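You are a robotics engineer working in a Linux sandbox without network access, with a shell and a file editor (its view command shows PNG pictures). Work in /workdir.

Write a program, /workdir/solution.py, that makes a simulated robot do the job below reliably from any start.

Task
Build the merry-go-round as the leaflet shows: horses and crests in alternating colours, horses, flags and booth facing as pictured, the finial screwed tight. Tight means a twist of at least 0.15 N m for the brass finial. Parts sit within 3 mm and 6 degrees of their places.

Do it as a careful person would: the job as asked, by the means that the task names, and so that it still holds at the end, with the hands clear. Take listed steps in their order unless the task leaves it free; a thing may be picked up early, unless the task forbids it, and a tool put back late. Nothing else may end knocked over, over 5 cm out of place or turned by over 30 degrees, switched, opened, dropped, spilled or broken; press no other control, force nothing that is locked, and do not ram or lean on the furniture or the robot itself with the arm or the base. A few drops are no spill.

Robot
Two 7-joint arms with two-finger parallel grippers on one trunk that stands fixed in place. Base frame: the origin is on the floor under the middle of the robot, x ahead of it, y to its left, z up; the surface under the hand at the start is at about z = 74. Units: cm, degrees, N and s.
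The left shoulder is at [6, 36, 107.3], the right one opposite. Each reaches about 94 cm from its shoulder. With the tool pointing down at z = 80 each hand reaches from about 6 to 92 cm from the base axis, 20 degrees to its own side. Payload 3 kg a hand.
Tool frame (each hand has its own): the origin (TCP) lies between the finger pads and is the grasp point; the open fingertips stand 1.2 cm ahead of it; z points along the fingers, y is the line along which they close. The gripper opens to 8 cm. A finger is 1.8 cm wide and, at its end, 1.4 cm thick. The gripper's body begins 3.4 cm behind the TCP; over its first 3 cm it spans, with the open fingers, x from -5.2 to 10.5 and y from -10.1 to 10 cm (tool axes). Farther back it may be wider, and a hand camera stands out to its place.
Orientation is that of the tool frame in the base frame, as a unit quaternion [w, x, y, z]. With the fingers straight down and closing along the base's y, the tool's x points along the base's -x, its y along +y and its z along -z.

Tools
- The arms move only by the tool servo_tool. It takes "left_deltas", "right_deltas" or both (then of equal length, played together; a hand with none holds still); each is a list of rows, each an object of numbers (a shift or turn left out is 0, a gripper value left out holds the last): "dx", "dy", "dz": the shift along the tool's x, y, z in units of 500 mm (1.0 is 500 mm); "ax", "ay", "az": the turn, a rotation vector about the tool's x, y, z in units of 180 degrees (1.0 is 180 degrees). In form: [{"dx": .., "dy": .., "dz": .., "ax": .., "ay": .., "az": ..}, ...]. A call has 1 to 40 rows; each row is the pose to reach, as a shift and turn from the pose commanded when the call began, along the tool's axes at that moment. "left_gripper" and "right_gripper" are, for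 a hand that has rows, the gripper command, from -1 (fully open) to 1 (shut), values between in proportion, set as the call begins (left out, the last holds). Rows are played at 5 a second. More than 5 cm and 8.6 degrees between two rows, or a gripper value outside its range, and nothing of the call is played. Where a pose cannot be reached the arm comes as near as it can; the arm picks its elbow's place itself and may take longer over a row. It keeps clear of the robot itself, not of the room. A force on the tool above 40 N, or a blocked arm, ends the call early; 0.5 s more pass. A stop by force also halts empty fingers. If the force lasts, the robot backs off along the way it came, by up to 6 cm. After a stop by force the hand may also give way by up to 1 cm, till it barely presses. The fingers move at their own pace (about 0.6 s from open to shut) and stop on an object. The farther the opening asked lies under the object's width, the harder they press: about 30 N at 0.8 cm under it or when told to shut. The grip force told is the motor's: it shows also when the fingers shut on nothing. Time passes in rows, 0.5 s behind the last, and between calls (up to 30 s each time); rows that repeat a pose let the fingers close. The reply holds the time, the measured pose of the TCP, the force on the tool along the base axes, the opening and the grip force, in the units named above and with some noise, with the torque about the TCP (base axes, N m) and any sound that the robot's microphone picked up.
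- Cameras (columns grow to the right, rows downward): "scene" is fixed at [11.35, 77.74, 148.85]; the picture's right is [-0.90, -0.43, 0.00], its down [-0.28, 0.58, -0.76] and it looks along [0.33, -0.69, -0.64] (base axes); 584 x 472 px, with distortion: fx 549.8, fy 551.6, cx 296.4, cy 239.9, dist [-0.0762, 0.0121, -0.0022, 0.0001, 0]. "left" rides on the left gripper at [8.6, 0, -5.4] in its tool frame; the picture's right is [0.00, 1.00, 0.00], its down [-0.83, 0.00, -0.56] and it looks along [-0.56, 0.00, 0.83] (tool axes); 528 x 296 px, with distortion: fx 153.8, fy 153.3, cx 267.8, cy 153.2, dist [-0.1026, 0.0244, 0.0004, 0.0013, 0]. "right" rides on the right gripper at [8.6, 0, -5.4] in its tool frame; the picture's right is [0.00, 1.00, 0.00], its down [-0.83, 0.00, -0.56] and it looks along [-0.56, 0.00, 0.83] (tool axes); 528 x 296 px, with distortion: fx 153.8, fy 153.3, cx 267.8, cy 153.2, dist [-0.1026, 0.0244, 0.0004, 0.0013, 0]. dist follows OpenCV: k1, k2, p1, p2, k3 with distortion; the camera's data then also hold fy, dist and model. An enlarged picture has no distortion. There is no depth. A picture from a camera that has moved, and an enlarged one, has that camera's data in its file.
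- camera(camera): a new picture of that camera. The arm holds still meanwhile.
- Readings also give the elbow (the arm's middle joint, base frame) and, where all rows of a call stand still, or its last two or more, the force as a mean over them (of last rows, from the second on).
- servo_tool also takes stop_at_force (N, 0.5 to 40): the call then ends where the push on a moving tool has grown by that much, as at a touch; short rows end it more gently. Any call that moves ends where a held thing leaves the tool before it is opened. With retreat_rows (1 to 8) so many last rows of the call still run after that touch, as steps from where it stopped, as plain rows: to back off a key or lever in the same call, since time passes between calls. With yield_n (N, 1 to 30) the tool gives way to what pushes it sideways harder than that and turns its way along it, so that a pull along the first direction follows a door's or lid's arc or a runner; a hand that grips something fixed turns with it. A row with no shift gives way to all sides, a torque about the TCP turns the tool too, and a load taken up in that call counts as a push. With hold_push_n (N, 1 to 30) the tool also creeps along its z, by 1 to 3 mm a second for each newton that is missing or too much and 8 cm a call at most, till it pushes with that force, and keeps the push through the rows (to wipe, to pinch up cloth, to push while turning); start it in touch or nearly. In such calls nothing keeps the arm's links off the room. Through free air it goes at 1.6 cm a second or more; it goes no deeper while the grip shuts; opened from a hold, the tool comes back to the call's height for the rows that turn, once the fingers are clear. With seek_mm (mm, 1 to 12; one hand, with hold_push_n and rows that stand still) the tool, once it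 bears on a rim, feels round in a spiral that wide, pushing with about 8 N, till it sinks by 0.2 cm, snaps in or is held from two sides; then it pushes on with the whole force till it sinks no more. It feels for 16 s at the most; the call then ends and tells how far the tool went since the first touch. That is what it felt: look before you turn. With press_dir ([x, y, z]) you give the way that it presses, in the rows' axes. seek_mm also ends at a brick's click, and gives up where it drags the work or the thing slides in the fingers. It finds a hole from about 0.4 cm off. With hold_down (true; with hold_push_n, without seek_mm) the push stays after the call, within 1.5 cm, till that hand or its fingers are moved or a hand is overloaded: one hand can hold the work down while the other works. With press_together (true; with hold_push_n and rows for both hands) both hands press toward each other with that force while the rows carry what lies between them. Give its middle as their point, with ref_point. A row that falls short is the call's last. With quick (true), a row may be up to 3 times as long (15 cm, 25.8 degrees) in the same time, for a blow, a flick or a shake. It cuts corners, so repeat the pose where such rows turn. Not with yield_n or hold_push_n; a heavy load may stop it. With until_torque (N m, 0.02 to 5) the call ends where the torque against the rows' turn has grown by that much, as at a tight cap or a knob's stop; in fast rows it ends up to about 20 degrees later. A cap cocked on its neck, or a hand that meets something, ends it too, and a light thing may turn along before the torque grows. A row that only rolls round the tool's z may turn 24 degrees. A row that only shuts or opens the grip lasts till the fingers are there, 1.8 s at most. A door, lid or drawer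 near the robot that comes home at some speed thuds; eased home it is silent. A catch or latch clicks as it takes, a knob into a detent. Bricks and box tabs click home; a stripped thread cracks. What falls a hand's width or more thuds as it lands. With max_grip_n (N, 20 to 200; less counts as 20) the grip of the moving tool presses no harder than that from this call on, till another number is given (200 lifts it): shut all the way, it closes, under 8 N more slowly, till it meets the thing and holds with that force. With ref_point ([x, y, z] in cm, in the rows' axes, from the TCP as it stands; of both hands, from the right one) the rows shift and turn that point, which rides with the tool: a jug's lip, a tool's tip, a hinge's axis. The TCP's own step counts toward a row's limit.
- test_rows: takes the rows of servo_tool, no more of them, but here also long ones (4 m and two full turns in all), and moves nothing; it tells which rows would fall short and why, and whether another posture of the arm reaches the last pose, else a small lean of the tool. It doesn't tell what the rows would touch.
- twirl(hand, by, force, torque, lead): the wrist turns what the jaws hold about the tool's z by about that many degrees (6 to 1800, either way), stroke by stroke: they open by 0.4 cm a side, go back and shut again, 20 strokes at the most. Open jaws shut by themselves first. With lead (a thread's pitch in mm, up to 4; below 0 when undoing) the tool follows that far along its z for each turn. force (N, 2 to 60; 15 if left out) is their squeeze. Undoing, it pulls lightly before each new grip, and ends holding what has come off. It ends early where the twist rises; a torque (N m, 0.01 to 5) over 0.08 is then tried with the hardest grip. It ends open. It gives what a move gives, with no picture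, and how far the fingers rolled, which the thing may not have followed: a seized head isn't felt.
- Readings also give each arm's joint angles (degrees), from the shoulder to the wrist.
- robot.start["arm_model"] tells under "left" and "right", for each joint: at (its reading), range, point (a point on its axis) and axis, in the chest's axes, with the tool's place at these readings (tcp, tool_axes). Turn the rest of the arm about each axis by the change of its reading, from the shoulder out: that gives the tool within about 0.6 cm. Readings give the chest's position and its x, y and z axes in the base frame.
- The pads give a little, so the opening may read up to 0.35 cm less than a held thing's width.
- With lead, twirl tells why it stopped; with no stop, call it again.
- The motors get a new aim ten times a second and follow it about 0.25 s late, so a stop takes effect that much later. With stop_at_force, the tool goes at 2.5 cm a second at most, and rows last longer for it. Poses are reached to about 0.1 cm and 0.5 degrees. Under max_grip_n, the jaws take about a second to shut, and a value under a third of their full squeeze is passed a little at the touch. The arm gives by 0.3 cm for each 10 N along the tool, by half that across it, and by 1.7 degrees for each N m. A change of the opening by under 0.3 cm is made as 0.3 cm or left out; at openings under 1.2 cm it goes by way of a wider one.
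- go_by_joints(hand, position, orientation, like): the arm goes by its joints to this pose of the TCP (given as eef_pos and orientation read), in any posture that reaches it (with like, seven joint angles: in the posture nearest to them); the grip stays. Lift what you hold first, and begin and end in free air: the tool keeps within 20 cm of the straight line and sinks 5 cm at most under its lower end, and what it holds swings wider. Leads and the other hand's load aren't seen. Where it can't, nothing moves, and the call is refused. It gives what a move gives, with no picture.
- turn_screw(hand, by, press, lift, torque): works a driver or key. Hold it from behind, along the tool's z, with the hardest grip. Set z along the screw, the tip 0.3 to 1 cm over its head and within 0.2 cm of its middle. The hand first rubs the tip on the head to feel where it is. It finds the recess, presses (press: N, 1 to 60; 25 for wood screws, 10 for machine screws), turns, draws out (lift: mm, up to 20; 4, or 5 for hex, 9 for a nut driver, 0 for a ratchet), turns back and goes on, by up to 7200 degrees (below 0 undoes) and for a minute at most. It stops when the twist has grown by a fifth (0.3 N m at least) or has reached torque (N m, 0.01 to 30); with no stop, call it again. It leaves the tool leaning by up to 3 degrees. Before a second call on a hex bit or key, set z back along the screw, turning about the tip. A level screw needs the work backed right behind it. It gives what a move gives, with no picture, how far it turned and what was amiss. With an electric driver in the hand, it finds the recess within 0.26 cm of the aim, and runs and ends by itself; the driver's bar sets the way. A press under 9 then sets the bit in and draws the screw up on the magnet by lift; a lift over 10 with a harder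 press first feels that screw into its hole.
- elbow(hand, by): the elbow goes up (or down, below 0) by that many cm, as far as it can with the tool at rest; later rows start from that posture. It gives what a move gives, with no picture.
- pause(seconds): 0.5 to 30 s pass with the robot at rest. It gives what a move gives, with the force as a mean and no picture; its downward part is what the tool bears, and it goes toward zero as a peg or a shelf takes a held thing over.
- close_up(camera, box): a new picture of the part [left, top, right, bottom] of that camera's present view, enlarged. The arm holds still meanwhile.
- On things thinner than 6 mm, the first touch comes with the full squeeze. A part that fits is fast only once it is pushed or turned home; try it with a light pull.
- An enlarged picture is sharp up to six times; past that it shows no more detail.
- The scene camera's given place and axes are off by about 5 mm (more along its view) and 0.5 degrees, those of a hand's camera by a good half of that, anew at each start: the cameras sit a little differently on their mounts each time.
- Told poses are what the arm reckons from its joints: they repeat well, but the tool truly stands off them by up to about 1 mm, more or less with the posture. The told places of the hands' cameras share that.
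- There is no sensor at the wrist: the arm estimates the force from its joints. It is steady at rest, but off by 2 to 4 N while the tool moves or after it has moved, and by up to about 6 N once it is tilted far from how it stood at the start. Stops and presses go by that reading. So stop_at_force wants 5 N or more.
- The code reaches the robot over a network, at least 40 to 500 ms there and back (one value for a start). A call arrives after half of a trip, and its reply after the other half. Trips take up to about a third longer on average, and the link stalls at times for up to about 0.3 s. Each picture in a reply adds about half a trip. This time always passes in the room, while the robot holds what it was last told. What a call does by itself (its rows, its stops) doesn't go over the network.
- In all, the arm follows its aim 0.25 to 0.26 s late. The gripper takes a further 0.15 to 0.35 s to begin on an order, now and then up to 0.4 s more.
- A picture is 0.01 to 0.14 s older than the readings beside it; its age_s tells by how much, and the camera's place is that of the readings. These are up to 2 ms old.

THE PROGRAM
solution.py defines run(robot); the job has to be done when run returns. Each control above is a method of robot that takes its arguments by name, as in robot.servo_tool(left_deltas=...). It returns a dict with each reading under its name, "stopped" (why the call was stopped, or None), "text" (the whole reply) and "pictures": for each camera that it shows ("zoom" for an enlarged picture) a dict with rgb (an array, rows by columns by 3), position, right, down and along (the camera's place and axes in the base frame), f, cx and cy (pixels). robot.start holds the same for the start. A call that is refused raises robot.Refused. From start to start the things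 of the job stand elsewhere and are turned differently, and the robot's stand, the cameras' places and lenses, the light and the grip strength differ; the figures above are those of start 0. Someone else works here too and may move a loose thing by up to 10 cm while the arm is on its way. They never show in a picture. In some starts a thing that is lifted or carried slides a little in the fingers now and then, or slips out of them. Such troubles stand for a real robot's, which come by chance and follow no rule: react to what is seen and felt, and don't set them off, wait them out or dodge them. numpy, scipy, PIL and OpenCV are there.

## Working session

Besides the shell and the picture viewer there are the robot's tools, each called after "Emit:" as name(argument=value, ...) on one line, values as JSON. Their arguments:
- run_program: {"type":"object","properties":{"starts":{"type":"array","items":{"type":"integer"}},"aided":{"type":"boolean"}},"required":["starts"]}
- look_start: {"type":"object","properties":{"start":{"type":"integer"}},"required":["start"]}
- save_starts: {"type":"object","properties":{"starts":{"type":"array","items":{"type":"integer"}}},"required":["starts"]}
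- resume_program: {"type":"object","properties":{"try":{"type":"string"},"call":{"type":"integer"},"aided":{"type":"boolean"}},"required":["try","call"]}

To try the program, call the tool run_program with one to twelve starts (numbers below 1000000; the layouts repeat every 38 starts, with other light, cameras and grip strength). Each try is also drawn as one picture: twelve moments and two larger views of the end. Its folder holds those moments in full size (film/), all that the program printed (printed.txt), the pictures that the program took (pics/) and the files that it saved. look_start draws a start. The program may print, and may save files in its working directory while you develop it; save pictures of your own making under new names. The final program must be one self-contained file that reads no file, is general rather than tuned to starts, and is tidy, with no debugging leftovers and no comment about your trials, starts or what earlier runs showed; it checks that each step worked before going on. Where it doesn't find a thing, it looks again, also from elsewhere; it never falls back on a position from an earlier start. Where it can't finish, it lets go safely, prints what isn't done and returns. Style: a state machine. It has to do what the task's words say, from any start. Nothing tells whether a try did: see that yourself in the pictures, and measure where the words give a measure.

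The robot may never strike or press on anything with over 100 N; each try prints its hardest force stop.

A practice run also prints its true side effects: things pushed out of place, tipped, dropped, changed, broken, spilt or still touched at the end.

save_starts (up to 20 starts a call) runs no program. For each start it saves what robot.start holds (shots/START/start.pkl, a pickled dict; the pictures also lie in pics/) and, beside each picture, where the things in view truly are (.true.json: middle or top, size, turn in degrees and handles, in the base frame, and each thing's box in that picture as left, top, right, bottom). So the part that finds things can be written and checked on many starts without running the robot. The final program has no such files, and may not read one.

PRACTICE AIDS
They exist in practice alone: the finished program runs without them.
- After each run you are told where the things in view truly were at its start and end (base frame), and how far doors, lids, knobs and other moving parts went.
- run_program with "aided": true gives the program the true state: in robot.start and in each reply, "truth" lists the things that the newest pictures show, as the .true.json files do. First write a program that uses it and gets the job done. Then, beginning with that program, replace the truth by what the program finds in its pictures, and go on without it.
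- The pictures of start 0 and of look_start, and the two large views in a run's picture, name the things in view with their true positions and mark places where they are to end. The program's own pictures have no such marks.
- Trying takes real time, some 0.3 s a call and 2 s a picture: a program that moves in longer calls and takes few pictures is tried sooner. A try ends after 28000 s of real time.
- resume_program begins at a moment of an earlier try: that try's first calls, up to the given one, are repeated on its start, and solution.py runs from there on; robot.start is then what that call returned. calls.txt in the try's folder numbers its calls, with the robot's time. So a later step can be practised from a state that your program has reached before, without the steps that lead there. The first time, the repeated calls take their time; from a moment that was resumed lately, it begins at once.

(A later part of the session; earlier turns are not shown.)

```bash
cd /workdir && for r in 190 227; do awk '/^DRAG/,/^RELEASE/' runs/043_start$r/log.txt | cut -c1-250 | sed -E 's/ gap .* J \[[^]]*\]//' ; done; grep -B12 ValueError runs/043_start227/log.txt | grep -E 'line [0-9]+, in' | cut -c1-150
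```

```text
DRAG call 86
  #87 servo_tool r rows 23 t 198 pos [49.73  5.41 76.09] F [-0.6  1.3  0.5] Tz 0.24  
  #88 servo_tool r rows 10 t 200 pos [49.78  5.39 75.8 ] F [0.2 1.3 0.3] Tz 0.15 STOP stopped in row 8 (right hand): the force on the tool changed by as much as was asked; the commanded pose now lies on
  #89 servo_tool r rows 16 t 202 pos [51.47  5.41 75.8 ] F [-1.7 -0.4 -1.6] Tz 0.10 STOP stopped in row 9 (right hand): the force on the tool passed its limit at 40 N (the readings are from after the sto
  #90 servo_tool r rows 4 t 204 pos [51.45  5.42 76.39] F [-0.3 -2.2  0.1] Tz 0.07  
RELEASE call 90
DRAG call 102
  #103 servo_tool l rows 24 t 241 pos [51.15  5.5  76.15] F [-0.4  0.9  1. ] Tz 0.00  
  #104 servo_tool l rows 11 t 244 pos [51.09  5.57 75.72] F [0.1 1.8 1.6] Tz 0.03 STOP stopped in row 8 (left hand): the force on the tool changed by as much as was asked; the commanded pose now lies on
  #105 servo_tool l rows 16 t 248 pos [55.21  5.38 75.71] F [-2.8  0.8  8.1] Tz 0.05  
  #106 servo_tool l rows 4 t 250 pos [55.21  5.43 76.06] F [ 0.7  1.8 -0.3] Tz 0.08  
RELEASE call 106
DRAG call 92
  #93 servo_tool l rows 23 t 175 pos [64.8  19.51 76.1 ] F [-1.3  0.6  0.6] Tz -0.05  
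  #94 servo_tool l rows 10 t 177 pos [64.86 19.48 75.8 ] F [-1.2  0.9  0.5] Tz 0.06 STOP stopped in row 8 (left hand): the force on the tool changed by as much as was asked; the commanded pose now lies 
  #95 servo_tool l rows 29 t 179 pos [65.75 19.44 75.83] F [-0.9  0.1  0.9] Tz 0.07 STOP stopped in row 6 (left hand): the force on the tool passed its limit at 40 N (the readings are from after the stop
  #96 servo_tool l rows 4 t 180 pos [65.77 19.43 76.35] F [-0.4  0.1  0.1] Tz 0.03  
RELEASE call 96
  File "solution.py", line 1164, in sightings
  File "solution.py", line 153, in middle
```

```bash
cd /workdir && sed -n '/^DRAG call 92/,$p' runs/043_start227/log.txt | cut -c1-420 | sed -E 's/ gap .* J \[[^]]*\]//' | grep -vE '^  #(9[789]|1[0-9][0-9])' | head -40; awk '/^DRAG/,/^RELEASE/' runs/043_start194/log.txt | cut -c1-130 | sed -E 's/ gap .*//'
```

```text
DRAG call 92
  #93 servo_tool l rows 23 t 175 pos [64.8  19.51 76.1 ] F [-1.3  0.6  0.6] Tz -0.05  
  #94 servo_tool l rows 10 t 177 pos [64.86 19.48 75.8 ] F [-1.2  0.9  0.5] Tz 0.06 STOP stopped in row 8 (left hand): the force on the tool changed by as much as was asked; the commanded pose now lies on the row's line, as far along as the tool got left joints allow a turn about the tool's z of: [200.0, -200.0] stopped in row 8 (left hand): the force on the tool change
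  #95 servo_tool l rows 29 t 179 pos [65.75 19.44 75.83] F [-0.9  0.1  0.9] Tz 0.07 STOP stopped in row 6 (left hand): the force on the tool passed its limit at 40 N (the readings are from after the stop); the commanded pose is now the measured one left joints allow a turn about the tool's z of: [200.0, -200.0] stops so far: 1, the hardest at 40 N stopped in row 6 (left 
  #96 servo_tool l rows 4 t 180 pos [65.77 19.43 76.35] F [-0.4  0.1  0.1] Tz 0.03  
RELEASE call 96
CHECK call 98
    fit white horse v[99] s0.60 e 0.24 p 0.21 n  427 BAD d [-2.52 -0.04 -0.11 -0.19  0.53  0.99] lean 89.5  0.2s
    fit white horse v[99, 102] s0.60 e 0.25 p 0.21 n  776 BAD d [-2.57 -0.03 -0.04 -0.14  0.62 -0.03] lean 89.4  0.3s
    fit white horse v[99, 102] s0.60 e 0.25 p 0.21 n  781 BAD d [-2.57 -0.02  0.01 -0.55  0.39 -0.05] lean 89.6  0.3s
SEARCH call 102
    fit white horse v[105, 106, 109, 110, 113, 114, 117, 118] s0.60 e 0.81 p 0.62 n  588 d [0.02 0.01 0.02 0.14 0.21 1.04] lean 0.3  1.2s
    fit white horse v[105, 106, 109, 110, 113, 114, 117, 118] s0.60 e 0.24 p 0.19 n  642 BAD d [-2.11  0.46 -0.1  -0.14  0.06  8.59] lean 89.9  0.5s
    fit white horse v[105, 106, 109, 110, 113, 114, 117, 118] s0.60 e 0.82 p 0.62 n  578 d [ 0.01 -0.02  0.02 -0.    0.02  0.24] lean 0.8  0.4s
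    fit brown horse v[105, 106, 109, 110, 113, 114, 117, 118] s0.60 e 0.81 p 0.63 n  605 d [-0.02 -0.    0.04 -0.04 -0.47 -1.23] lean 0.4  0.4s
  gather white horse 1/1 6s
       white horse [64.93 19.42 74.22] yaw -90 tilt 90 
    fit white horse v[121, 124] s0.60 e 0.76 p 0.74 n  834 d [-0.01  0.01 -0.   -0.66  0.21 -0.21] lean 89.8  0.4s
  gather white horse 0/0 0s
APPROACH call 124
Traceback (most recent call last):
  File "solution.py", line 2611, in run
    if cfg.get('hook'): exec(open(cfg['hook']).read(),globals()); state=hook(job,state)
                                                                        ~~~~^^^^^^^^^^^
  File "<string>", line 19, in hook
  File "<string>", line 4, in go
  File "solution.py", line 2187, in approach
    if not self.is_seen(arm, thing, move.views):
           ~~~~~~~~~~~~^^^^^^^^^^^^^^^^^^^^^^^^
  File "solution.py", line 2096, in is_seen
    found = self.world.locate(thing, views, ROUGH, thing.kind.mistakable(thing.pose))
  File "solution.py", line 2571, in locate
    before=thing.pose; t=time.process_time(); f=_locate(self,thing,views,spread,poses,**o)
                                                ~~~~~~~^^^^^^^^^^^^^^^^^^^^^^^^^^^^^^^^^^^
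  File "solution.py", line 1181, in locate
    found = best((self.measure(shape, pose, views, spread, group, **options) for pose in poses or [thing.pose]), 0.04)
  File "solution.py", line 760, in best
    fits = list(fits)
  File "solution.py", line 1181, in <genexpr>
    found = best((self.measure(shape, pose, views, spread, group, **options) for pose in poses or [thing.pose]), 0.04)
DRAG call 91
  #92 servo_tool r rows 24 t 179 pos [65.72  3.47 76.16] F [ 0.2 -1.   1.5] Tz 0.11
  #93 servo_tool r rows 10 t 182 pos [65.76  3.54 75.84] F [-0.1 -1.1  0.9] Tz 0.11
  #94 servo_tool r rows 11 t 184 pos [67.79  5.12 75.84] F [-1.3 -1.8  7.8] Tz 0.05
  #95 servo_tool r rows 4 t 186 pos [67.79  5.1  76.16] F [1.1 0.4 1.1] Tz 0.06
RELEASE call 95
DRAG call 103
  #104 servo_tool l rows 24 t 212 pos [67.37  5.6  76.2 ] F [ 1.6  1.  -1. ] Tz 0.16
  #105 servo_tool l rows 10 t 214 pos [67.35  5.61 75.79] F [ 2.8  0.2 -0.7] Tz 0.21
  #106 servo_tool l rows 11 t 217 pos [69.41  4.1  75.79] F [-1.1  1.9  8.8] Tz 0.10
  #107 servo_tool l rows 4 t 219 pos [69.38  4.07 75.88] F [ 1.8 -0.5 -1. ] Tz 0.07
RELEASE call 107
```

```bash
cd /workdir; wc -l src/*.py; cat dev/cfg.txt; cat src/60_job.py
```

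```text
    20 src/00_head.py
   230 src/10_geo.py
   280 src/15_parts.py
   311 src/20_fit.py
   239 src/30_arm.py
   326 src/40_world.py
   482 src/50_plan.py
   631 src/60_job.py
  2519 total
{'limit':4500,'hook':'/workdir/dev/h_drag.py'}


# ---------------------------------------------------------------- the job

class State(Enum):
    FIND_PLINTH = auto()
    CALIBRATE = auto()
    SURVEY = auto()
    SEARCH = auto()
    PLAN = auto()
    APPROACH = auto()
    GRASP = auto()
    DRAG = auto()
    LIFT = auto()
    CARRY = auto()
    ALIGN = auto()
    INSERT = auto()
    SCREW = auto()
    REGRIP = auto()
    EASE_BACK = auto()
    PUT_BACK = auto()
    RECOVER = auto()
    RELEASE = auto()
    CHECK = auto()
    STRAIGHTEN = auto()
    INSPECT = auto()
    FINISH = auto()
    DONE = auto()


# By how much a held part may be off, in the tool's axes: as it was gripped, and after it has slid.
GRIPPED = (0.08, 0.03, 0.08, 0.5, 1.0, 1.0)
SLID = (0.4, 0.05, 0.4, 1.0, 8.0, 2.0)
# The play of a part in its seat, and how it may stand there when it has just been let go.
SEATED = (0.05, 0.05, 0.05, 0.5, 0.5, 2.0)
LET_GO = (0.15, 0.1, 0.15, 1.5, 2.5, 3.0)
# Where a camera looks at the table from, as (distance, yaw, lean), the best stands first.
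STANDS = [(38, -50, 10), (40, 0, 14), (38, 50, 10), (30, 0, -12), (34, 100, 0), (34, -100, 0),
          (32, 40, -15), (32, -40, -15), (34, -150, -5)]
MOST_ATTEMPTS, MOST_PINCHES = 15, 6
PITCH, STROKE, MOST_STROKES = 0.1, 240, 18
COLUMN_PLAY = 4.0        # by which the column can turn on its peg, either way


class Job:
    def __init__(self, robot):
        self.robot, readings = robot, dict(robot.start)
        self.arms = {name: Arm(robot, name, readings) for name in SIDE}
        self.world = World(74.0)
        self.plinth = Seat(PLINTH, np.eye(4), entry=0.0)
        self.seats = leaflet_seats(self.plinth)
        self.move = None         # the move under way
        self.failed = []         # arms and grips that came to nothing
        self.missing = []        # the kinds to search for, each with the place to begin
        self.least_edges = 0.56  # the share of its edges by which a loose part is believed to be there
        self.is_tight = False

    def run(self):
        state = State.FIND_PLINTH
        while state is not State.DONE:
            try:
                state = getattr(self, state.name.lower())()
            except Dropped:
                state = State.RECOVER
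            except self.robot.Refused as refusal:
                print("refused:", refusal)
                state = State.DONE if state is State.FINISH else State.FINISH
        self.report()

    def report(self):
        undone = [seat.kind.name for seat in self.seats if seat.thing is None or seat.is_off or seat.is_askew]
        print("Not done: " + ", ".join(undone) if undone else "The merry-go-round is built and its finial is tight.")

    # ---- getting about

    def fly(self, arm, goal, gap=None):
        route = find_route(self.world, arm, goal, max(arm.gap, gap or 0))
        return route is not None and not arm.play(route, gap)

    def is_free(self, arm, tool):
        return Room(self.world, [arm.load]).of_both(tool, 8.0, arm.load) > 1.5

    def sidestep(self, arm):
        """Takes a hand that has no way to its rest a little way in some direction, mostly to its own side."""
        stands = (shift(*step) @ arm.aim for step in RANDOM.normal((0, 7 * SIDE[arm.name], 3), 5, (12, 3)))
        return any(self.is_free(arm, stand) and self.fly(arm, stand) for stand in stands)

    def park(self, arm, posture=None):
        """Takes an arm to its rest, and there into a given posture or out of a wound-up one; tells whether it got there.

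        With its wrist flipped over, an arm gets there only with the tool leaning.
        """
        pose, sidesteps = rest_pose(arm), 0
        while not (near(arm.aim, pose, 1, 45) or self.fly(arm, pose) or self.fly(arm, pose @ turn(y=-40))):
            sidesteps += 1
            if sidesteps > 4 or not self.sidestep(arm):
                return False
        if posture is not None or is_wound_up(arm):
            posture = rest_postures(arm)[0] if posture is None else posture
            with suppress(self.robot.Refused):
                arm.act("go_by_joints", position=pose[:3, 3].tolist(), orientation=[0, 0, 1, 0], like=posture.tolist())
        return True

    def travel(self, arm, goal, gap=None):
        """Takes a hand to a pose by a clear route, with the other arm out of the way."""
        for other in self.arms.values():
            if other is not arm:
                self.park(other)
        return self.fly(arm, goal, gap)

    def get_to(self, arm, goal, gap=None, posture=None):
        """Travels to a pose; if there is no direct route, by way of the arm's rest."""
        return self.travel(arm, goal, gap) or self.park(arm, posture) and self.travel(arm, goal, gap)

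    def visit(self, arm, stands, count, gap=None):
        """Takes a hand to the first so many of these poses that are free and in reach, one by one."""
        return islice((stand for stand in stands if self.is_free(arm, stand) and self.travel(arm, stand, gap)), count)

    def look_round(self, arm, centre, reach, count, swing=0.0):
        """Enlarged and wide pictures, by turns, of the table round a centre."""
        stands = [viewpoint(centre, distance, yaw * SIDE[arm.name] + swing, lean) for distance, yaw, lean in STANDS]
        square = centre + grid((-reach, reach), (-reach, reach), (0,))
        return [view for _ in self.visit(arm, stands, count, 8.0)
                for view in (arm.look_closely(square, 1.0), arm.look())]

    def look_down_on(self, arm, thing, count=1):
        """More pictures of a thing, from above and from other sides."""
        stands = [viewpoint(thing.middle, distance, yaw_of(arm.aim) - 180 + side)
                  for distance, side in product((18, 24, 30), (35, -35, 80, -80))]
        return [arm.look_closely(np.r_[thing.skin, ball(thing.middle, 3)], 1.5) for _ in self.visit(arm, stands, count)]

    def arm_for(self, point):
        return self.arms["left" if point[1] > self.plinth.thing.middle[1] else "right"]

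    # ---- finding things

    def find_plinth(self):
        self.plinth.attempts += 1
        pictures, ahead, found = self.robot.start["pictures"], np.array([60, 0, self.world.table]), []
        if not self.world.things:
            views = [scene_view(pictures["scene"])] + [arm.view_of(pictures[name]) for name, arm in self.arms.items()]
            found = self.world.gather([PLINTH], 1, views, ahead, 35)
        self.world.things = found
        for arm in self.arms.values():
            found = found or self.world.gather([PLINTH], 1, self.look_round(arm, ahead + (0, 0, 8), 24, 3), ahead, 35)
        if not found or self.plinth.attempts > 3:
            return State.FINISH
        self.plinth.thing = found[0]
        self.world.add(LEAFLET, standing(*(found[0].middle[:2] + (17, 0)), self.world.table, -90))
        return State.CALIBRATE

    def calibrate(self):
        """Finds, by the plinth and the finger pads, how each camera sits and how it tints colours."""
        world, plinth = self.world, self.plinth.thing
        for name, arm in self.arms.items():
            stands = [viewpoint(plinth.middle, 24, yaw * SIDE[name]) for yaw in (55, -10, -85, 20, -45, 100, -130)]
            views = [arm.look_closely(plinth.skin, 1.1) for _ in self.visit(arm, stands, 3, 5.0)]
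            pads = arm.look_closely(carry(arm.pose, pad_shape(arm.gap).ends))
            mount, found = find_mount(world, plinth, views, pads)
            if not found.is_sure:
                return State.FIND_PLINTH
            plinth.pose = standing(*found.pose[:3, 3], yaw_of(found.pose))
            arm.mount, arm.cast, world.table = mount, find_cast(views, plinth), found.pose[2, 3]
        return State.SURVEY

    def survey(self):
        """Finds the leaflet, and on both sides of the plinth the mat with the parts."""
        world, middle = self.world, self.plinth.thing.middle
        centres = {name: np.array([middle[0] - 1, middle[1] + 30 * side, world.table]) for name, side in SIDE.items()}
        views = {name: self.look_round(self.arms[name], centres[name], 16, 4) for name in ("right", "left")}
        leaflet = world.all_of(LEAFLET)[0]
        world.locate(leaflet, views["left"][1::2] + views["right"][1::2],
                     (3, 5, 0.2, 0.3, 0.3, 7), [shift(2) @ leaflet.pose], tries=6)
        for name, centre in centres.items():
            for kinds, count in KIT[name]:
                if len(world.gather(kinds, count, views[name], centre, 12 if MAT in kinds else 25)) < count:
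                    self.missing.append((kinds[0], centre))
            world.find_clutter(views[name], centre, 36)
        return State.PLAN

    def search(self):
        """Looks for the parts of one form: where one was last, and from there on all over the table."""
        world, plinth, (kind, last) = self.world, self.plinth.thing, self.missing.pop(0)
        centres = sorted((plinth.middle + (-2, y, 0) for y in (0, 29, -29, 54, -54)), key=lambda other: norm(other - last))
        for x, y, _ in [last, *centres]:
            centre = np.array([x, y, world.table])
            arm = self.arm_for(centre)
            views = self.look_round(arm, centre, 14, 4, RANDOM.uniform(-20, 20))
            if abs(y - plinth.middle[1]) > 45:
                world.find_clutter(views, centre, 18)
            if world.find_again(plinth, views) if kind is PLINTH else self.find_rest(arm, kind, views, centre):
                return State.PLAN
        self.least_edges -= 0.05
        return State.PLAN

    def find_rest(self, arm, kind, views, centre):
        """Counts in what is seen of a form and bears a closer look; tells whether all are there."""
        world = self.world
        world.take_stock(kind, views, centre)
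        for askew in (False, True):
            for thing in world.gather(family_of(kind), world.lacks(kind), views, centre, 20, askew):
                if not self.is_seen(arm, thing, self.look_down_on(arm, thing, 2)):
                    world.things.remove(thing)
        return not world.lacks(kind)

    def is_seen(self, arm, thing, views):
        """Measures a loose part and tells whether it is there, as it was thought to be or otherwise."""
        found = self.world.locate(thing, views, ROUGH, thing.kind.mistakable(thing.pose))
        if not (found.is_fair and found.edges > self.least_edges):
            views += self.look_down_on(arm, thing, 2) if len(views) < 2 else []
            if thing.kind is PLINTH or not self.world.resettle(thing, views, self.least_edges):
                return False
        thing.kind = self.world.recognise(thing.kind, thing.pose, views, [thing])
        return True

    def lose(self, thing):
        self.missing.append((thing.kind, thing.middle))
        return State.SEARCH

    # ---- choosing the next move

    def free(self, kind):
        return [thing for thing in self.world.all_of(kind) if thing.carrier is None]

    def next_seat(self):
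        """The first empty seat, after counting in each part that has been seen to sit in its own."""
        for seat in self.seats:
            for thing in self.free(seat.kind):
                if seat.thing is None and seat.holds(thing.pose) and (seat.kind is not FINIAL or self.is_tight):
                    seat.take(thing)
            if seat.thing is None:
                return seat
        return None

    def moves_for(self, seat):
        """Moves towards filling a seat, or None in their stead.

        First the plinth is set straight, and strays are taken from its side before the carousel shuts them in.
        """
        world, plinth = self.world, self.plinth.thing
        planner = Planner(world, self.arms.values(), self.failed, seat.attempts >= 4)
        if seat is self.seats[0] and seat.attempts < 3 and not planner.is_handy(plinth):
            yield planner.choose([plinth], planner.handy_places(plinth))
        for thing in world.things:
            is_stray = world.level(thing.middle) == world.table and norm((thing.middle - plinth.middle)[:2]) < 20
            if is_stray and thing.kind.tilts and thing.carrier is None:
                yield planner.move_to(seat, [thing]) if thing.kind is seat.kind else planner.move_aside(thing, None)
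                yield planner.make_way(thing, self.seats)
        yield planner.move_to(seat, self.free(seat.kind))
        for thing in self.free(seat.kind):
            yield planner.make_way(thing, self.seats)
            yield planner.drag(thing)

    def plan(self):
        if self.missing:
            return State.SEARCH
        seat = self.next_seat()
        for other in self.seats:
            if other.is_askew and other.pinches < MOST_PINCHES:
                other.pinches += 1
                self.move = Planner(self.world, self.arms.values(), [], True).pinch(other)
                if self.move:
                    return State.STRAIGHTEN
        if (seat is None or seat.kind is COLUMN) and any(other.thing and other.is_new for other in self.seats):
            return State.INSPECT
        if seat is None or seat.attempts >= MOST_ATTEMPTS:
            return State.FINISH
        seat.attempts += 1
        self.move = next(filter(None, self.moves_for(seat)), None)
        if self.move:
            for other in self.seats:
                if other.thing is self.move.thing:
                    other.vacate()
            return State.APPROACH
        seat.attempts += 2
        self.failed = []
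        self.missing.append((seat.kind, [*self.free(seat.kind), self.plinth.thing][0].middle))
        return State.SEARCH

    # ---- picking a part up

    def hover(self, tool):
        """Takes the open hand of a move to just short of a pose."""
        move = self.move
        if move.posture is not None:
            self.park(move.arm, move.posture)
        return self.get_to(move.arm, drawn_back(tool, HOVER), move.wide, move.posture)

    def approach(self):
        """Hovers over the part and makes sure of what and where it is."""
        move, arm, thing = self.move, self.move.arm, self.move.thing
        thing.pose = move.start
        if not self.hover(move.pick):
            self.failed.append((arm, move.pick))
            return State.PLAN
        move.views = [arm.look_closely(thing.skin, 1.3)]
        if is_low(move.views[0]):
            move.views += self.look_down_on(arm, thing)
        if not self.is_seen(arm, thing, move.views):
            if thing.kind is not PLINTH:
                self.world.things.remove(thing)
            return self.lose(thing)
        if thing.kind is not move.seat.kind or not near(move.start, thing.pose, 0.5, 6):
            return State.PLAN
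        move.start = thing.pose
        if thing.kind.holder and tilt_of(thing.pose) < 10 and abs(move.pick[2, 1]) > 0.02:
            move.start = standing(*thing.pose[:3, 3], yaw_of(thing.pose))    # held cocked, it would stick in its socket
< truncated lines 319-340 >
...ck, 3), pick, step=0.2 if move.grip.grazes else 0.5, stop_at_force=8)
        if move.grip.grazes and arm.move(raised(pick, -0.45), step=0.1, stop_at_force=6):
            arm.move(raised(arm.pose, 0.1))
        views = [arm.look_closely(thing.skin)]
        if near(arm.pose, pick, 0.25 + 0.25 * move.grip.grazes, 2) and world.locate(thing, views, CLOSE).is_fair:
            if is_low(views[0]):
                world.locate(thing, views + move.views, CLOSE)
            holder = world.holder_of(thing)
            if holder and tilt_of(thing.pose) < 3:
                holder.pose = standing(*thing.pose[:3, 3], yaw_of(thing.pose))
            if self.take_hold(move.grip.force):
                is_on_stud = thing.kind is FINIAL and move.seat.base and apart(thing.pose, move.seat.pose)[0] < 0.7
                return State.SCREW if is_on_stud else State.LIFT
            arm.set_gap(move.wide)
        arm.move(drawn_back(pick, HOVER), step=1.0)
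        self.failed.append((arm, pick))
        return State.PLAN

    def take_hold(self, force):
        """Shuts the fingers, which draw the part into their middle; tells whether they hold it."""
        move, arm, thing = self.move, self.move.arm, self.move.thing
        if arm.set_gap(0.0, max_grip_n=force) or not self.is_held():
            return False
        offset = untwist(inv(move.grip.pose) @ inv(thing.pose) @ arm.pose) * (1, 0, 1, 0, 1, 0)
        move.held = inv(move.grip.pose @ twist(offset))
        arm.take(thing, move.held)
        return True

    def is_held(self):
        """Whether the fingers press on something as wide as the place of the grip."""
        arm, width = self.move.arm, self.move.grip.width
        return max(width - 0.37, EMPTY_GAP) < arm.gap < width + 0.2 and arm.read("grip_force") > 8

    def find_in_hand(self, views):
        """Measures the held part anew; tells whether it is seen there."""
        move, thing = self.move, self.move.thing
        thing.local, options = move.held, {"frame": views[-1].tool @ shift(z=0.4), "poses": [move.arm.pose @ move.held]}
        found = self.world.locate(thing, views, GRIPPED, **options)
        if found.edges < 0.72:
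            slid = self.world.locate(thing, views, SLID, keep=False, **options)
            if slid.is_fair and slid.edges > found.edges + 0.07:
                found, thing.pose = slid, slid.pose
        if not near(move.held, thing.local, 0.2, 3):
            move.held = thing.local
        return found.is_fair and self.is_held()

    def lift(self):
        arm, thing = self.move.arm, self.move.thing
        arm.move(raised(arm.aim, 1.2), step=0.3)
        arm.move(raised(arm.aim, 1.8), step=0.8)
        return State.CARRY if self.find_in_hand([arm.look_closely(thing.skin)]) else State.PUT_BACK

    # ---- bringing it to its seat

    def over_seat(self, height):
        """The tool's pose that holds the part so high above its seat."""
        return raised(self.move.seat.pose, height) @ inv(self.move.thing.local)

    def height(self):
        return self.move.thing.pose[2, 3] - self.move.seat.pose[2, 3]

    def find_base(self, views):
        """Measures the carousel or the holder as a whole, and then the part that bears the seat."""
        base = self.move.seat.base.thing
        root = base.root
        level = standing(*root.pose[:2, 3], self.world.level(root.middle), yaw_of(root.pose))
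        fits = [self.world.locate(root, views, CLOSE, [level], frame=level)]
        if len(self.world.group(root)) > 1:
            fits.append(self.world.locate(base, views, SEATED, alone=base is root))
        is_there = any(found.is_fair for found in fits)
        if root.kind is PLINTH and not is_there and not self.missing:
            self.lose(root)
        return is_there

    def carry(self):
        """A wide part hides its seat from the camera, so that is looked at from both sides first."""
        arm, thing, seat = self.move.arm, self.move.thing, self.move.seat
        if seat.base and thing.kind in DISCS:
            above = self.over_seat(seat.entry + 6)
            sides = sorted((-16, 16), key=lambda side: apart(above @ shift(y=side), arm.aim))
            stands = [above @ shift(x, side, z) for x, z in ((-3, 0), (3, -5)) for side in sides]
            views = [arm.look_closely(ball(seat.pose[:3, 3], 6), 1.0) for _ in self.visit(arm, stands, 2)]
            if not self.find_base(views):
                return State.PUT_BACK
        arrived = self.is_held() and self.get_to(arm, self.over_seat(seat.entry + 2.5))
        return State.ALIGN if arrived else State.PUT_BACK

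    def align(self):
        arm, thing, seat = self.move.arm, self.move.thing, self.move.seat
        if thing.kind is FINIAL and seat.base:
            back = self.wind_back()
            self.move.held = thing.local = thing.local @ turn(z=-back)
        for height in (seat.entry + 0.6, seat.entry + 0.3):
            views = [arm.look_closely(np.r_[thing.skin, ball(seat.pose[:3, 3], 4)], 1.0)]
            if not self.find_in_hand(views) or seat.base and thing.kind not in DISCS and not self.find_base(views):
                return State.PUT_BACK
            arm.move(self.over_seat(height), step=0.5, angle=3, stop_at_force=8)
        return State.INSERT

    def push_down(self):
        """Lowers the part, going on from wherever a bevel has nudged it, until it is home or stuck."""
        arm, last = self.move.arm, np.inf
        while 0.12 < self.height() < last - 0.08:
            last = self.height()
            arm.move(raised(arm.aim, -last - 0.1), step=0.15, stop_at_force=8)

    def insert(self):
        move, arm, seat = self.move, self.move.arm, self.move.seat
        self.push_down()
        if move.thing.kind is FINIAL and seat.base:
            return State.SCREW
        if self.height() > 0.25 and seat.base:
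            arm.play([arm.aim] * 3, hold_push_n=9, seek_mm=3, press_dir=(-arm.aim[2, :3]).tolist())
            self.push_down()
        if self.height() < 0.35:
            return State.RELEASE
        move.misses += 1
        arm.move(self.over_seat(seat.entry + 2.5), step=0.5)
        return State.CARRY if move.misses < 3 else State.PUT_BACK

    def put_back(self):
        """Gives up a move: the part goes back to where it was taken."""
        move, arm, thing = self.move, self.move.arm, self.move.thing
        self.failed.append((arm, move.pick))
        move.seat = Seat(thing.kind, move.start)
        self.get_to(arm, self.over_seat(move.seat.entry + 2.5))
        self.find_in_hand([arm.look_closely(thing.skin, 1.3)])
        arm.move(self.over_seat(move.seat.entry + 0.3), step=0.5, angle=3, stop_at_force=8)
        self.push_down()
        return State.RELEASE

    def recover(self):
        """A part has slipped out of the fingers, and is looked for under them."""
        thing = self.move.thing
        self.move.arm.let_go(self.move.ajar)
        thing.pose = standing(*thing.pose[:2, 3], self.world.table, yaw_of(thing.pose))
        return self.lose(thing)

    def release(self):
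        arm = self.move.arm
        arm.let_go(self.move.ajar)
        arm.move(drawn_back(arm.aim, 2), drawn_back(arm.aim, HOVER), step=1.0)
        return State.CHECK

    def check(self):
        """Measures how the part has come to rest; where that is in doubt, also from above."""
        arm, thing, seat = self.move.arm, self.move.thing, self.move.seat
        views = [arm.look_closely(np.r_[thing.skin, ball(seat.pose[:3, 3], 4)], 1.1)]
        for again in (False, True):
            if again:
                views += self.look_down_on(arm, thing)
            if seat.base:
                self.find_base(views)
                found = self.world.locate(thing, views, LET_GO, seat.stances, frame=seat.pose, tries=4)
            else:
                upright = standing(*seat.pose[:3, 3], yaw_of(seat.pose))
                found = self.world.locate(thing, views, ROUGH, [seat.pose if lies(seat.pose) else upright])
            if found.is_fair and seat.holds(thing.pose):
                return State.PLAN
        return State.PLAN if self.is_seen(arm, thing, views) else self.lose(thing)

    def straighten(self):
        """Pinches a part that is askew in its socket, which stands it upright. The jolt may tip its neighbours."""
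        move, arm, seat = self.move, self.move.arm, self.move.seat
        aside = inv(move.place) @ move.pick
        if not self.hover(move.pick):
            return State.PLAN
        for back in (2.0, 0.0):
            views = [arm.look_closely(ball(seat.pose[:3, 3], 5), 1.0)]
            if not self.find_base(views) or arm.move(drawn_back(move.place @ aside, back), step=0.5, stop_at_force=8):
                break
        else:
            arm.move(move.place, step=0.2, stop_at_force=8)
            arm.set_gap(0.0, max_grip_n=LIGHT_GRIP)
            if self.height() > 0.2:
                arm.move(raised(arm.aim, 0.05 - self.height()), step=0.15, stop_at_force=8)
        for other in self.seats:
            other.is_new |= other.base is seat.base
        seat.vacate()
        return State.RELEASE

    # ---- the finial

    def wind_back(self):
        """Rolls the wrist back far enough for a stroke; tells by how much."""
        arm = self.move.arm
        back = float(np.clip(arm.joints[6] - arm.chain.range[6, 1] + 30 + STROKE, 1, 300))
        for _ in range(2):
            arm.play([arm.aim @ turn(z=-back / 2 * min(row / 8, 1)) for row in range(1, 10)])
        return back

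    def wind(self, by, **options):
        """Turns the finial about its axis, following the thread."""
        arm, axis = self.move.arm, shift(*self.move.thing.pose[:3, 3])
        angles = np.r_[np.linspace(0, by, int(abs(by) / 8) + 2)[1:], by]
        return arm.play([axis @ standing(0, 0, -PITCH * angle / 360, -angle) @ inv(axis) @ arm.aim
                         for angle in angles], **options)

    def fingers_slide(self):
        """Whether the finial's ribs stay behind as the shut fingers turn on a little."""
        arm, thing = self.move.arm, self.move.thing
        before = arm.look_closely(thing.skin)
        self.wind(4)
        return rib_shift(before, arm.look_closely(thing.skin), thing.local) > 2.2

    def screw(self):
        """One stroke. The shut fingers slide on the finial only at well over the twist that is asked for."""
        move = self.move
        move.strokes += 1
        resists = self.wind(STROKE, until_torque=0.45)
        is_down = self.height() < 0.28
        if is_down:
            if resists:
                self.wind(8)     # a stop backs off a little
            resists = self.fingers_slide()
        move.slides = move.slides + 1 if resists else 0
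        if not self.is_held():
            return State.PUT_BACK
        if move.slides >= 2 and is_down:
            self.is_tight = True
            return State.EASE_BACK
        if move.slides < 4 and move.strokes < MOST_STROKES:
            return State.REGRIP
        move.arm.act("twirl", by=-1800, lead=-10 * PITCH)
        move.strokes = move.slides = 0
        move.misses += 1
        return State.LIFT if move.arm.gap < move.grip.width + 0.2 and move.misses < 3 else State.RELEASE

    def regrip(self):
        move, arm, thing = self.move, self.move.arm, self.move.thing
        arm.let_go(move.ajar)
        self.wind_back()
        views = [arm.look_closely(np.r_[thing.skin, ball(move.seat.pose[:3, 3], 4)], 1.0)]
        self.find_base(views)
        if self.world.locate(thing, views, CLOSE).is_fair:
            thing.pose = standing(*thing.pose[:3, 3], yaw_of(arm.aim @ inv(move.grip.pose)))
            arm.move(thing.pose @ move.grip.pose, step=0.2)
            if self.take_hold(SCREW_GRIP):
                return State.SCREW
        return State.RELEASE

    def ease_back(self):
        """The tight finial has taken the column to the end of its play, and now turns it back to the middle."""
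        arm, seat = self.move.arm, self.move.seat
        column, yaws = seat.base.base.thing, []
        for _ in range(3):
            self.world.locate(column, [arm.look_closely(ball(seat.pose[:3, 3], 7), 1.0)], SEATED)
            yaws.append(yaw_of(column.pose))
            left = COLUMN_PLAY - wrap(yaws[-1] - yaws[0])
            if left < 0.8:
                break
            self.wind(-min(left, 2.5))
        return State.RELEASE

    # ---- the end

    def look_over(self):
        """Pictures of the carousel from above and from round it, by both arms."""
        plinth, views = self.plinth.thing, []
        skin = np.concatenate([thing.skin for thing in self.world.group(plinth)])
        middle, top = (skin.min(0) + skin.max(0)) / 2, np.r_[plinth.pose[:2, 3], skin[:, 2].max() - 5]
        for arm in sorted(self.arms.values(), key=lambda arm: near(arm.aim, rest_pose(arm), 1, 5)):
            side = SIDE[arm.name]
            above = [viewpoint(top, 21, yaw * side, lean) for lean in (-20, 0) for yaw in (50, 90, 0)]
            around = [viewpoint(middle, distance, yaw * side, lean)
                      for distance, lean in ((26, 25), (30, 10)) for yaw in (-15, -75)]
            views += [arm.look_closely(ball(top, 8.5), 1.0) for _ in self.visit(arm, above, 1)]
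            views += [arm.look_closely(skin, 1.05) for _ in self.visit(arm, around, 2)]
        return views

    def inspect(self):
        """Measures each new part in its seat; one that is off and can be taken out is put in anew."""
        world, plinth, views = self.world, self.plinth.thing, self.look_over()
        world.locate(plinth, views, CLOSE)
        for base in dict.fromkeys(seat.base.thing for seat in self.seats if seat.thing and seat.is_new):
            world.locate(base, views, SEATED, alone=base is plinth)
        for seat in self.seats:
            if seat.thing is None or not seat.is_new:
                continue
            thing, seat.is_new = seat.thing, False
            found = world.locate(thing, views, LET_GO, seat.stances, frame=seat.pose, alone=True, keep=False)
            seat.is_off = found.support > 60 and not (found.is_fair and seat.holds(found.pose, 0.3, 6))
            if seat.is_off and thing.kind is not FINIAL and world.group(thing) == [thing]:
                seat.vacate()
                thing.pose = found.pose
                return self.lose(thing)
            if thing.kind.holder and found.is_fair and not seat.is_off:
                thing.pose = found.pose
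        return State.PLAN

    def finish(self):
        """Sets down whatever is still held, and takes both hands clear."""
        for arm in self.arms.values():
            if arm.load:
                arm.move(raised(arm.aim, self.world.table - arm.load.skin[:, 2].min()), step=0.5, stop_at_force=8)
                self.release()
        for arm in self.arms.values():
            self.park(arm)
        return State.DONE


def run(robot):
    Job(robot).run()
```

```bash
cd /workdir; sed -n 312,346p src/60_job.py; cat src/30_arm.py
```

```text
    def drag(self):
        """Sets the shut fingertips on a flat part and draws it along."""
        move, arm, thing = self.move, self.move.arm, self.move.thing
        is_blocked = arm.move(drawn_back(move.pick, 3), raised(move.pick, 0.3), step=0.3, stop_at_force=8)
        if not is_blocked and arm.move(raised(move.pick, -0.5), step=0.1, stop_at_force=6):
            step = shift(*(move.place - move.pick)[:2, 3])
            arm.move(step @ arm.aim, step=0.3, hold_push_n=7, press_dir=(-arm.aim[2, :3]).tolist())
            thing.pose = step @ thing.pose
        else:
            self.failed.append((arm, move.pick))
        move.seat = Seat(thing.kind, thing.pose)
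        arm.move(raised(arm.aim, 0.6), step=0.3)
        return State.RELEASE

    def grasp(self):
        move, world = self.move, self.world
        arm, thing, pick = move.arm, move.thing, move.pick
        arm.move(drawn_back(pick, 3), pick, step=0.2 if move.grip.grazes else 0.5, stop_at_force=8)
        if move.grip.grazes and arm.move(raised(pick, -0.45), step=0.1, stop_at_force=6):
            arm.move(raised(arm.pose, 0.1))
        views = [arm.look_closely(thing.skin)]
        if near(arm.pose, pick, 0.25 + 0.25 * move.grip.grazes, 2) and world.locate(thing, views, CLOSE).is_fair:
            if is_low(views[0]):
                world.locate(thing, views + move.views, CLOSE)
            holder = world.holder_of(thing)
            if holder and tilt_of(thing.pose) < 3:
                holder.pose = standing(*thing.pose[:3, 3], yaw_of(thing.pose))
            if self.take_hold(move.grip.force):
                is_on_stud = thing.kind is FINIAL and move.seat.base and apart(thing.pose, move.seat.pose)[0] < 0.7
                return State.SCREW if is_on_stud else State.LIFT
            arm.set_gap(move.wide)
        arm.move(drawn_back(pick, HOVER), step=1.0)
        self.failed.append((arm, pick))
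        return State.PLAN



# ---------------------------------------------------------------- arms

SIDE = {"left": 1, "right": -1}
MOUNT = shift(8.6, 0, -5.5) @ turn(y=-34.2) @ turn(z=90)
ARM_LENGTH = 71.8
EMPTY_GAP = 0.12
ROW_UNITS = np.array([50.0, 50.0, 50.0, 180.0, 180.0, 180.0])


def finger_boxes(gap):
    """Rounded boxes in the tool's frame, as (pose, half sizes, radius)."""
    pieces = ((0.9, 0.0, 1.42, -0.8, 1.29, 0.45), (1.05, 0.65, 2.15, -2.0, -0.5, 0.2),
              (1.05, 0.5, 2.75, -3.6, -1.8, 0.2))
    return [(shift(0, side * (gap + y0 + y1) / 2, (z0 + z1) / 2), (x, (y1 - y0) / 2, (z1 - z0) / 2), radius)
            for side in (1, -1) for x, y0, y1, z0, z1, radius in pieces]


PALM = [(shift(z=-5.5), (2.3, 10.2, 2.1), 0.5), (shift(z=-8.25), (3.1, 10.2, 2.25), 0.5),
        (shift(-4.0, 0, -6.05), (1.35, 1.75, 1.95), 0.1)]
BRACKETS = [(shift(9.2, 0, -6.55) @ turn(y=-34.2), (1.15, 1.15, 2.15), 0.1),
            (shift(5.4, 0, -8.3) @ turn(y=-21), (3.0, 0.9, 0.9), 0.1),
            (shift(z=-17), (4.6, 4.6, 7.2), 2.0), (shift(0, 4.5, -13.5), (3.0, 4.5, 2.5), 1.0)]


def box_shape(boxes):
    return joined(prism(centred(2 * x, 2 * y), -z, z).at(pose) for pose, (x, y, z), _ in boxes)


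@lru_cache
def hand_triangles(gap):
    return box_shape(finger_boxes(gap) + PALM).triangles


def pad_shape(gap):
    """The finger pads, whose edges show where the camera sits on the hand."""
    arc = ring(0.5, 12)[:4] + (0.4, 0.79)
    pad = prism(np.array(mirrored([(0.9, -0.44), *arc])), -gap / 2 - 0.925, -gap / 2 - 0.012, crease=0)
    seam = line([(0.45, gap / 2 + 0.925), (-0.79, gap / 2 + 0.925)], 0.9, closed=False)
    pad = pad.at(turn(x=90)) + seam.at(turn(y=90))
    shanks = box_shape([box for box in finger_boxes(gap) if box[0][2, 3] < 0])
    return pad + pad.at(np.diag([1.0, -1.0, 1.0, 1.0])) + Shape(shanks.triangles)


def between(start, end, step, angle, long_way=False):
    """Poses from one to another, easing in and out, no farther apart than a step and an angle."""
    qz, qw = Rotation.from_matrix(end[:3, :3] @ start[:3, :3].T).as_quat()[2:]
    yaw = wrap(np.degrees(2 * np.arctan2(qz, qw)))
    lean = untwist(turn(z=-yaw) @ end @ inv(start))[3:]
    if long_way:
        yaw -= np.copysign(360, yaw)
    travel = end[:3, 3] - start[:3, 3]
    count = int(np.ceil(max(norm(travel) / step, (abs(yaw) + norm(lean)) / angle, 1)))
    speeds = np.r_[0.4, np.ones(count - 1), 0.6] if count > 1 else np.ones(1)
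    poses = []
    for share in np.cumsum(speeds) / speeds.sum():
        pose = turn(z=share * yaw) @ turn(*(share * lean)) @ start
        pose[:3, 3] = start[:3, 3] + share * travel
        poses.append(pose)
    return poses


class Chain:
    """An arm's joints, to tell beforehand where it can go."""

    def __init__(self, model, chest):
        self.at, self.range = np.array(model["at"]), np.array(model["range"])
        self.points, self.axes = np.array(model["point"]), unit(np.array(model["axis"]))
        self.rest = shift(*model["tcp"])
        self.rest[:3, :3] = Rotation.from_matrix(np.array(model["tool_axes"]).T).as_matrix()
        self.chest = chest
        tool, points, _ = self.forward(self.at)
        self.shoulder, self.wrist = points[1], carry(inv(tool), points[4])

    def forward(self, joints):
        """The tool's pose, and a point on each joint's axis with that axis."""
        frame, points, axes = self.chest, [], []
        for point, axis, angle in zip(self.points, self.axes, joints - self.at):
            points.append(carry(frame, point))
            axes.append(frame[:3, :3] @ axis)
            step = turn(*(axis * angle))
            step[:3, 3] = point - step[:3, :3] @ point
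            frame = frame @ step
        return frame @ self.rest, np.array(points), np.array(axes)

    def stretch(self, tool):
        """How far the wrist stands from the shoulder, at the least, for a pose of the tool."""
        x, y, z = carry(inv(tool), self.shoulder)
        return float(np.hypot(np.hypot(x, y) - norm(self.wrist[:2]), z - self.wrist[2]))

    def reaches(self, *tools):
        return max(map(self.stretch, tools)) < ARM_LENGTH

    def follow(self, pose, joints):
        """The joint angles for a pose that the least motion leads to, or None."""
        low, high = self.range.T
        for _ in range(12):
            tool, points, axes = self.forward(joints)
            error = np.r_[(pose[:3, 3] - tool[:3, 3]) / 30, np.radians(untwist(pose @ inv(tool))[3:])]
            if norm(error) < 0.005:
                return joints
            jacobian = np.c_[np.cross(axes, tool[:3, 3] - points) / 30, axes].T
            for _ in range(2):
                change = np.degrees(jacobian.T @ np.linalg.solve(jacobian @ jacobian.T + 1e-3 * np.eye(6), error))
                jacobian[:, ((joints <= low) & (change < 0)) | ((joints >= high) & (change > 0))] = 0
            joints = np.clip(joints + np.clip(change, -15, 15), low, high)
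        return None

    def strain(self, joints):
        """Grows from zero as joints near their limits or the arm stretches out."""
        slack = np.minimum(joints - self.range[:, 0], self.range[:, 1] - joints)
        slack[3] = min(2 * slack[3], (joints[3] - 30) / 2)
        return float((np.maximum(1 - slack / 20, 0) ** 2).sum())

    def trace(self, poses, joints):
        """The joint angles at each pose of a path, or None if the arm cannot follow it."""
        postures = []
        for pose in poses:
            joints = self.follow(pose, joints)
            if joints is None:
                return None
            postures.append(joints)
        return postures


class Dropped(Exception):
    """A part has left the fingers."""


class Arm:
    """One arm with its gripper and camera."""

    def __init__(self, robot, name, readings):
        self.robot, self.name, self.readings = robot, name, readings
        chest = shift(*readings["chest position"])
        chest[:3, :3] = np.array(readings["chest axes"]).T
        self.chain = Chain(robot.start["arm_model"][name], chest)
        self.lens = robot.start["pictures"][name]
        self.mount, self.cast = MOUNT, (0.0, 0.0)
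        self.aim, self.load = self.pose, None

    def read(self, key):
        return np.array(self.readings[f"{self.name}_{key}"], float)

    @property
    def pose(self):
        pose = shift(*self.read("eef_pos"))
        pose[:3, :3] = Rotation.from_quat(np.roll(self.read("orientation"), -1)).as_matrix()
        return pose

    @property
    def joints(self):
        return self.read("joint angles")

    @property
    def gap(self):
        return float(self.read("finger_gap"))

    def call(self, control, **arguments):
        reply = getattr(self.robot, control)(**arguments)
        self.readings.update(reply)
        if self.load and self.gap < EMPTY_GAP:
            self.aim = self.pose
            raise Dropped
        return reply

    def take(self, thing, local):
        self.load, thing.carrier, thing.local = thing, self, local

    def let_go(self, gap):
        if self.load:
            self.load.pass_to(None)
        self.load = None
        self.set_gap(gap)

    def act(self, control, **arguments):
        """Calls a control that moves the arm in its own way."""
        reply = self.call(control, hand=self.name, **arguments)
        self.aim = self.pose
        return reply

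    def rows(self, poses):
        """Poses as the argument of a call. Its rows count from the last aim, and may turn past a half turn."""
        steps = [np.zeros(6)]
        for pose in poses:
            step = untwist(inv(self.aim) @ pose)
            steps.append(min(step, step - np.r_[0, 0, 0, 360 * unit(step[3:])], key=lambda s: norm(s - steps[-1])))
        keys = "dx", "dy", "dz", "ax", "ay", "az"
        return {f"{self.name}_deltas": [dict(zip(keys, (step / ROW_UNITS).tolist())) for step in steps[1:]]}

    def can_follow(self, poses):
        with suppress(self.robot.Refused):
            return "every row is in reach" in self.robot.test_rows(**self.rows(poses[::-1 - len(poses) // 40][::-1]))
        return False

    def play(self, poses, gap=None, **options):
        """Goes through poses; tells why it stopped early, if it did."""
        while poses:
            count = next((i for i, pose in enumerate(poses) if i == 40 or apart(self.aim, pose)[1] > 165), len(poses))
            options.update(self.rows(poses[:count]))
            if gap is not None:
                options[f"{self.name}_gripper"] = float(np.clip(1 - gap / 4, -1, 1))
            stopped = self.call("servo_tool", **options)["stopped"]
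            aim, poses = poses[count - 1], poses[count - 1:] if count < len(poses) else []
            self.aim = aim if not stopped and near(aim, self.pose, 0.12, 0.6) else self.pose
            if stopped or not near(aim, self.pose, 0.8, 4):
                return stopped or "fell short"
        return None

    def move(self, *stops, step=2.0, angle=6.0, **options):
        """Goes straight from stop to stop and comes to rest."""
        poses = [self.aim]
        for stop in stops:
            poses += between(poses[-1], stop, step, angle)
        return self.play(poses[1:] + poses[-1:], **options)

    def set_gap(self, gap, **options):
        return self.play([self.aim] * 3, gap=gap, **options)

    def view_of(self, picture):
        """The camera's axes are told more finely than the tool's."""
        tool = self.pose
        axes = np.c_[picture["right"], picture["down"], picture["along"]]
        tool[:3, :3] = Rotation.from_matrix(axes @ MOUNT[:3, :3].T).as_matrix()
        return View(picture, tool, self.mount, self.gap, self.cast)

    def look(self):
        return self.view_of(self.call("camera", camera=self.name)["pictures"][self.name])

    def look_closely(self, points, margin=1.15):
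        """An enlarged picture that holds these points of the base frame."""
        wide = View(self.lens, self.pose, self.mount, self.gap)
        pixels = np.clip(wide.project(np.reshape(points, (-1, 3))), 0, wide.size)
        low, high = pixels.min(0), pixels.max(0)
        half = wide.size / 2 * np.clip(margin * ((high - low) / wide.size).max(), 1 / 6, 0.8)
        middle = np.clip((low + high) / 2, half, wide.size - half)
        box = np.round(np.r_[middle - half, middle + half]).astype(int).tolist()
        return self.view_of(self.call("close_up", camera=self.name, box=box)["pictures"]["zoom"])
```

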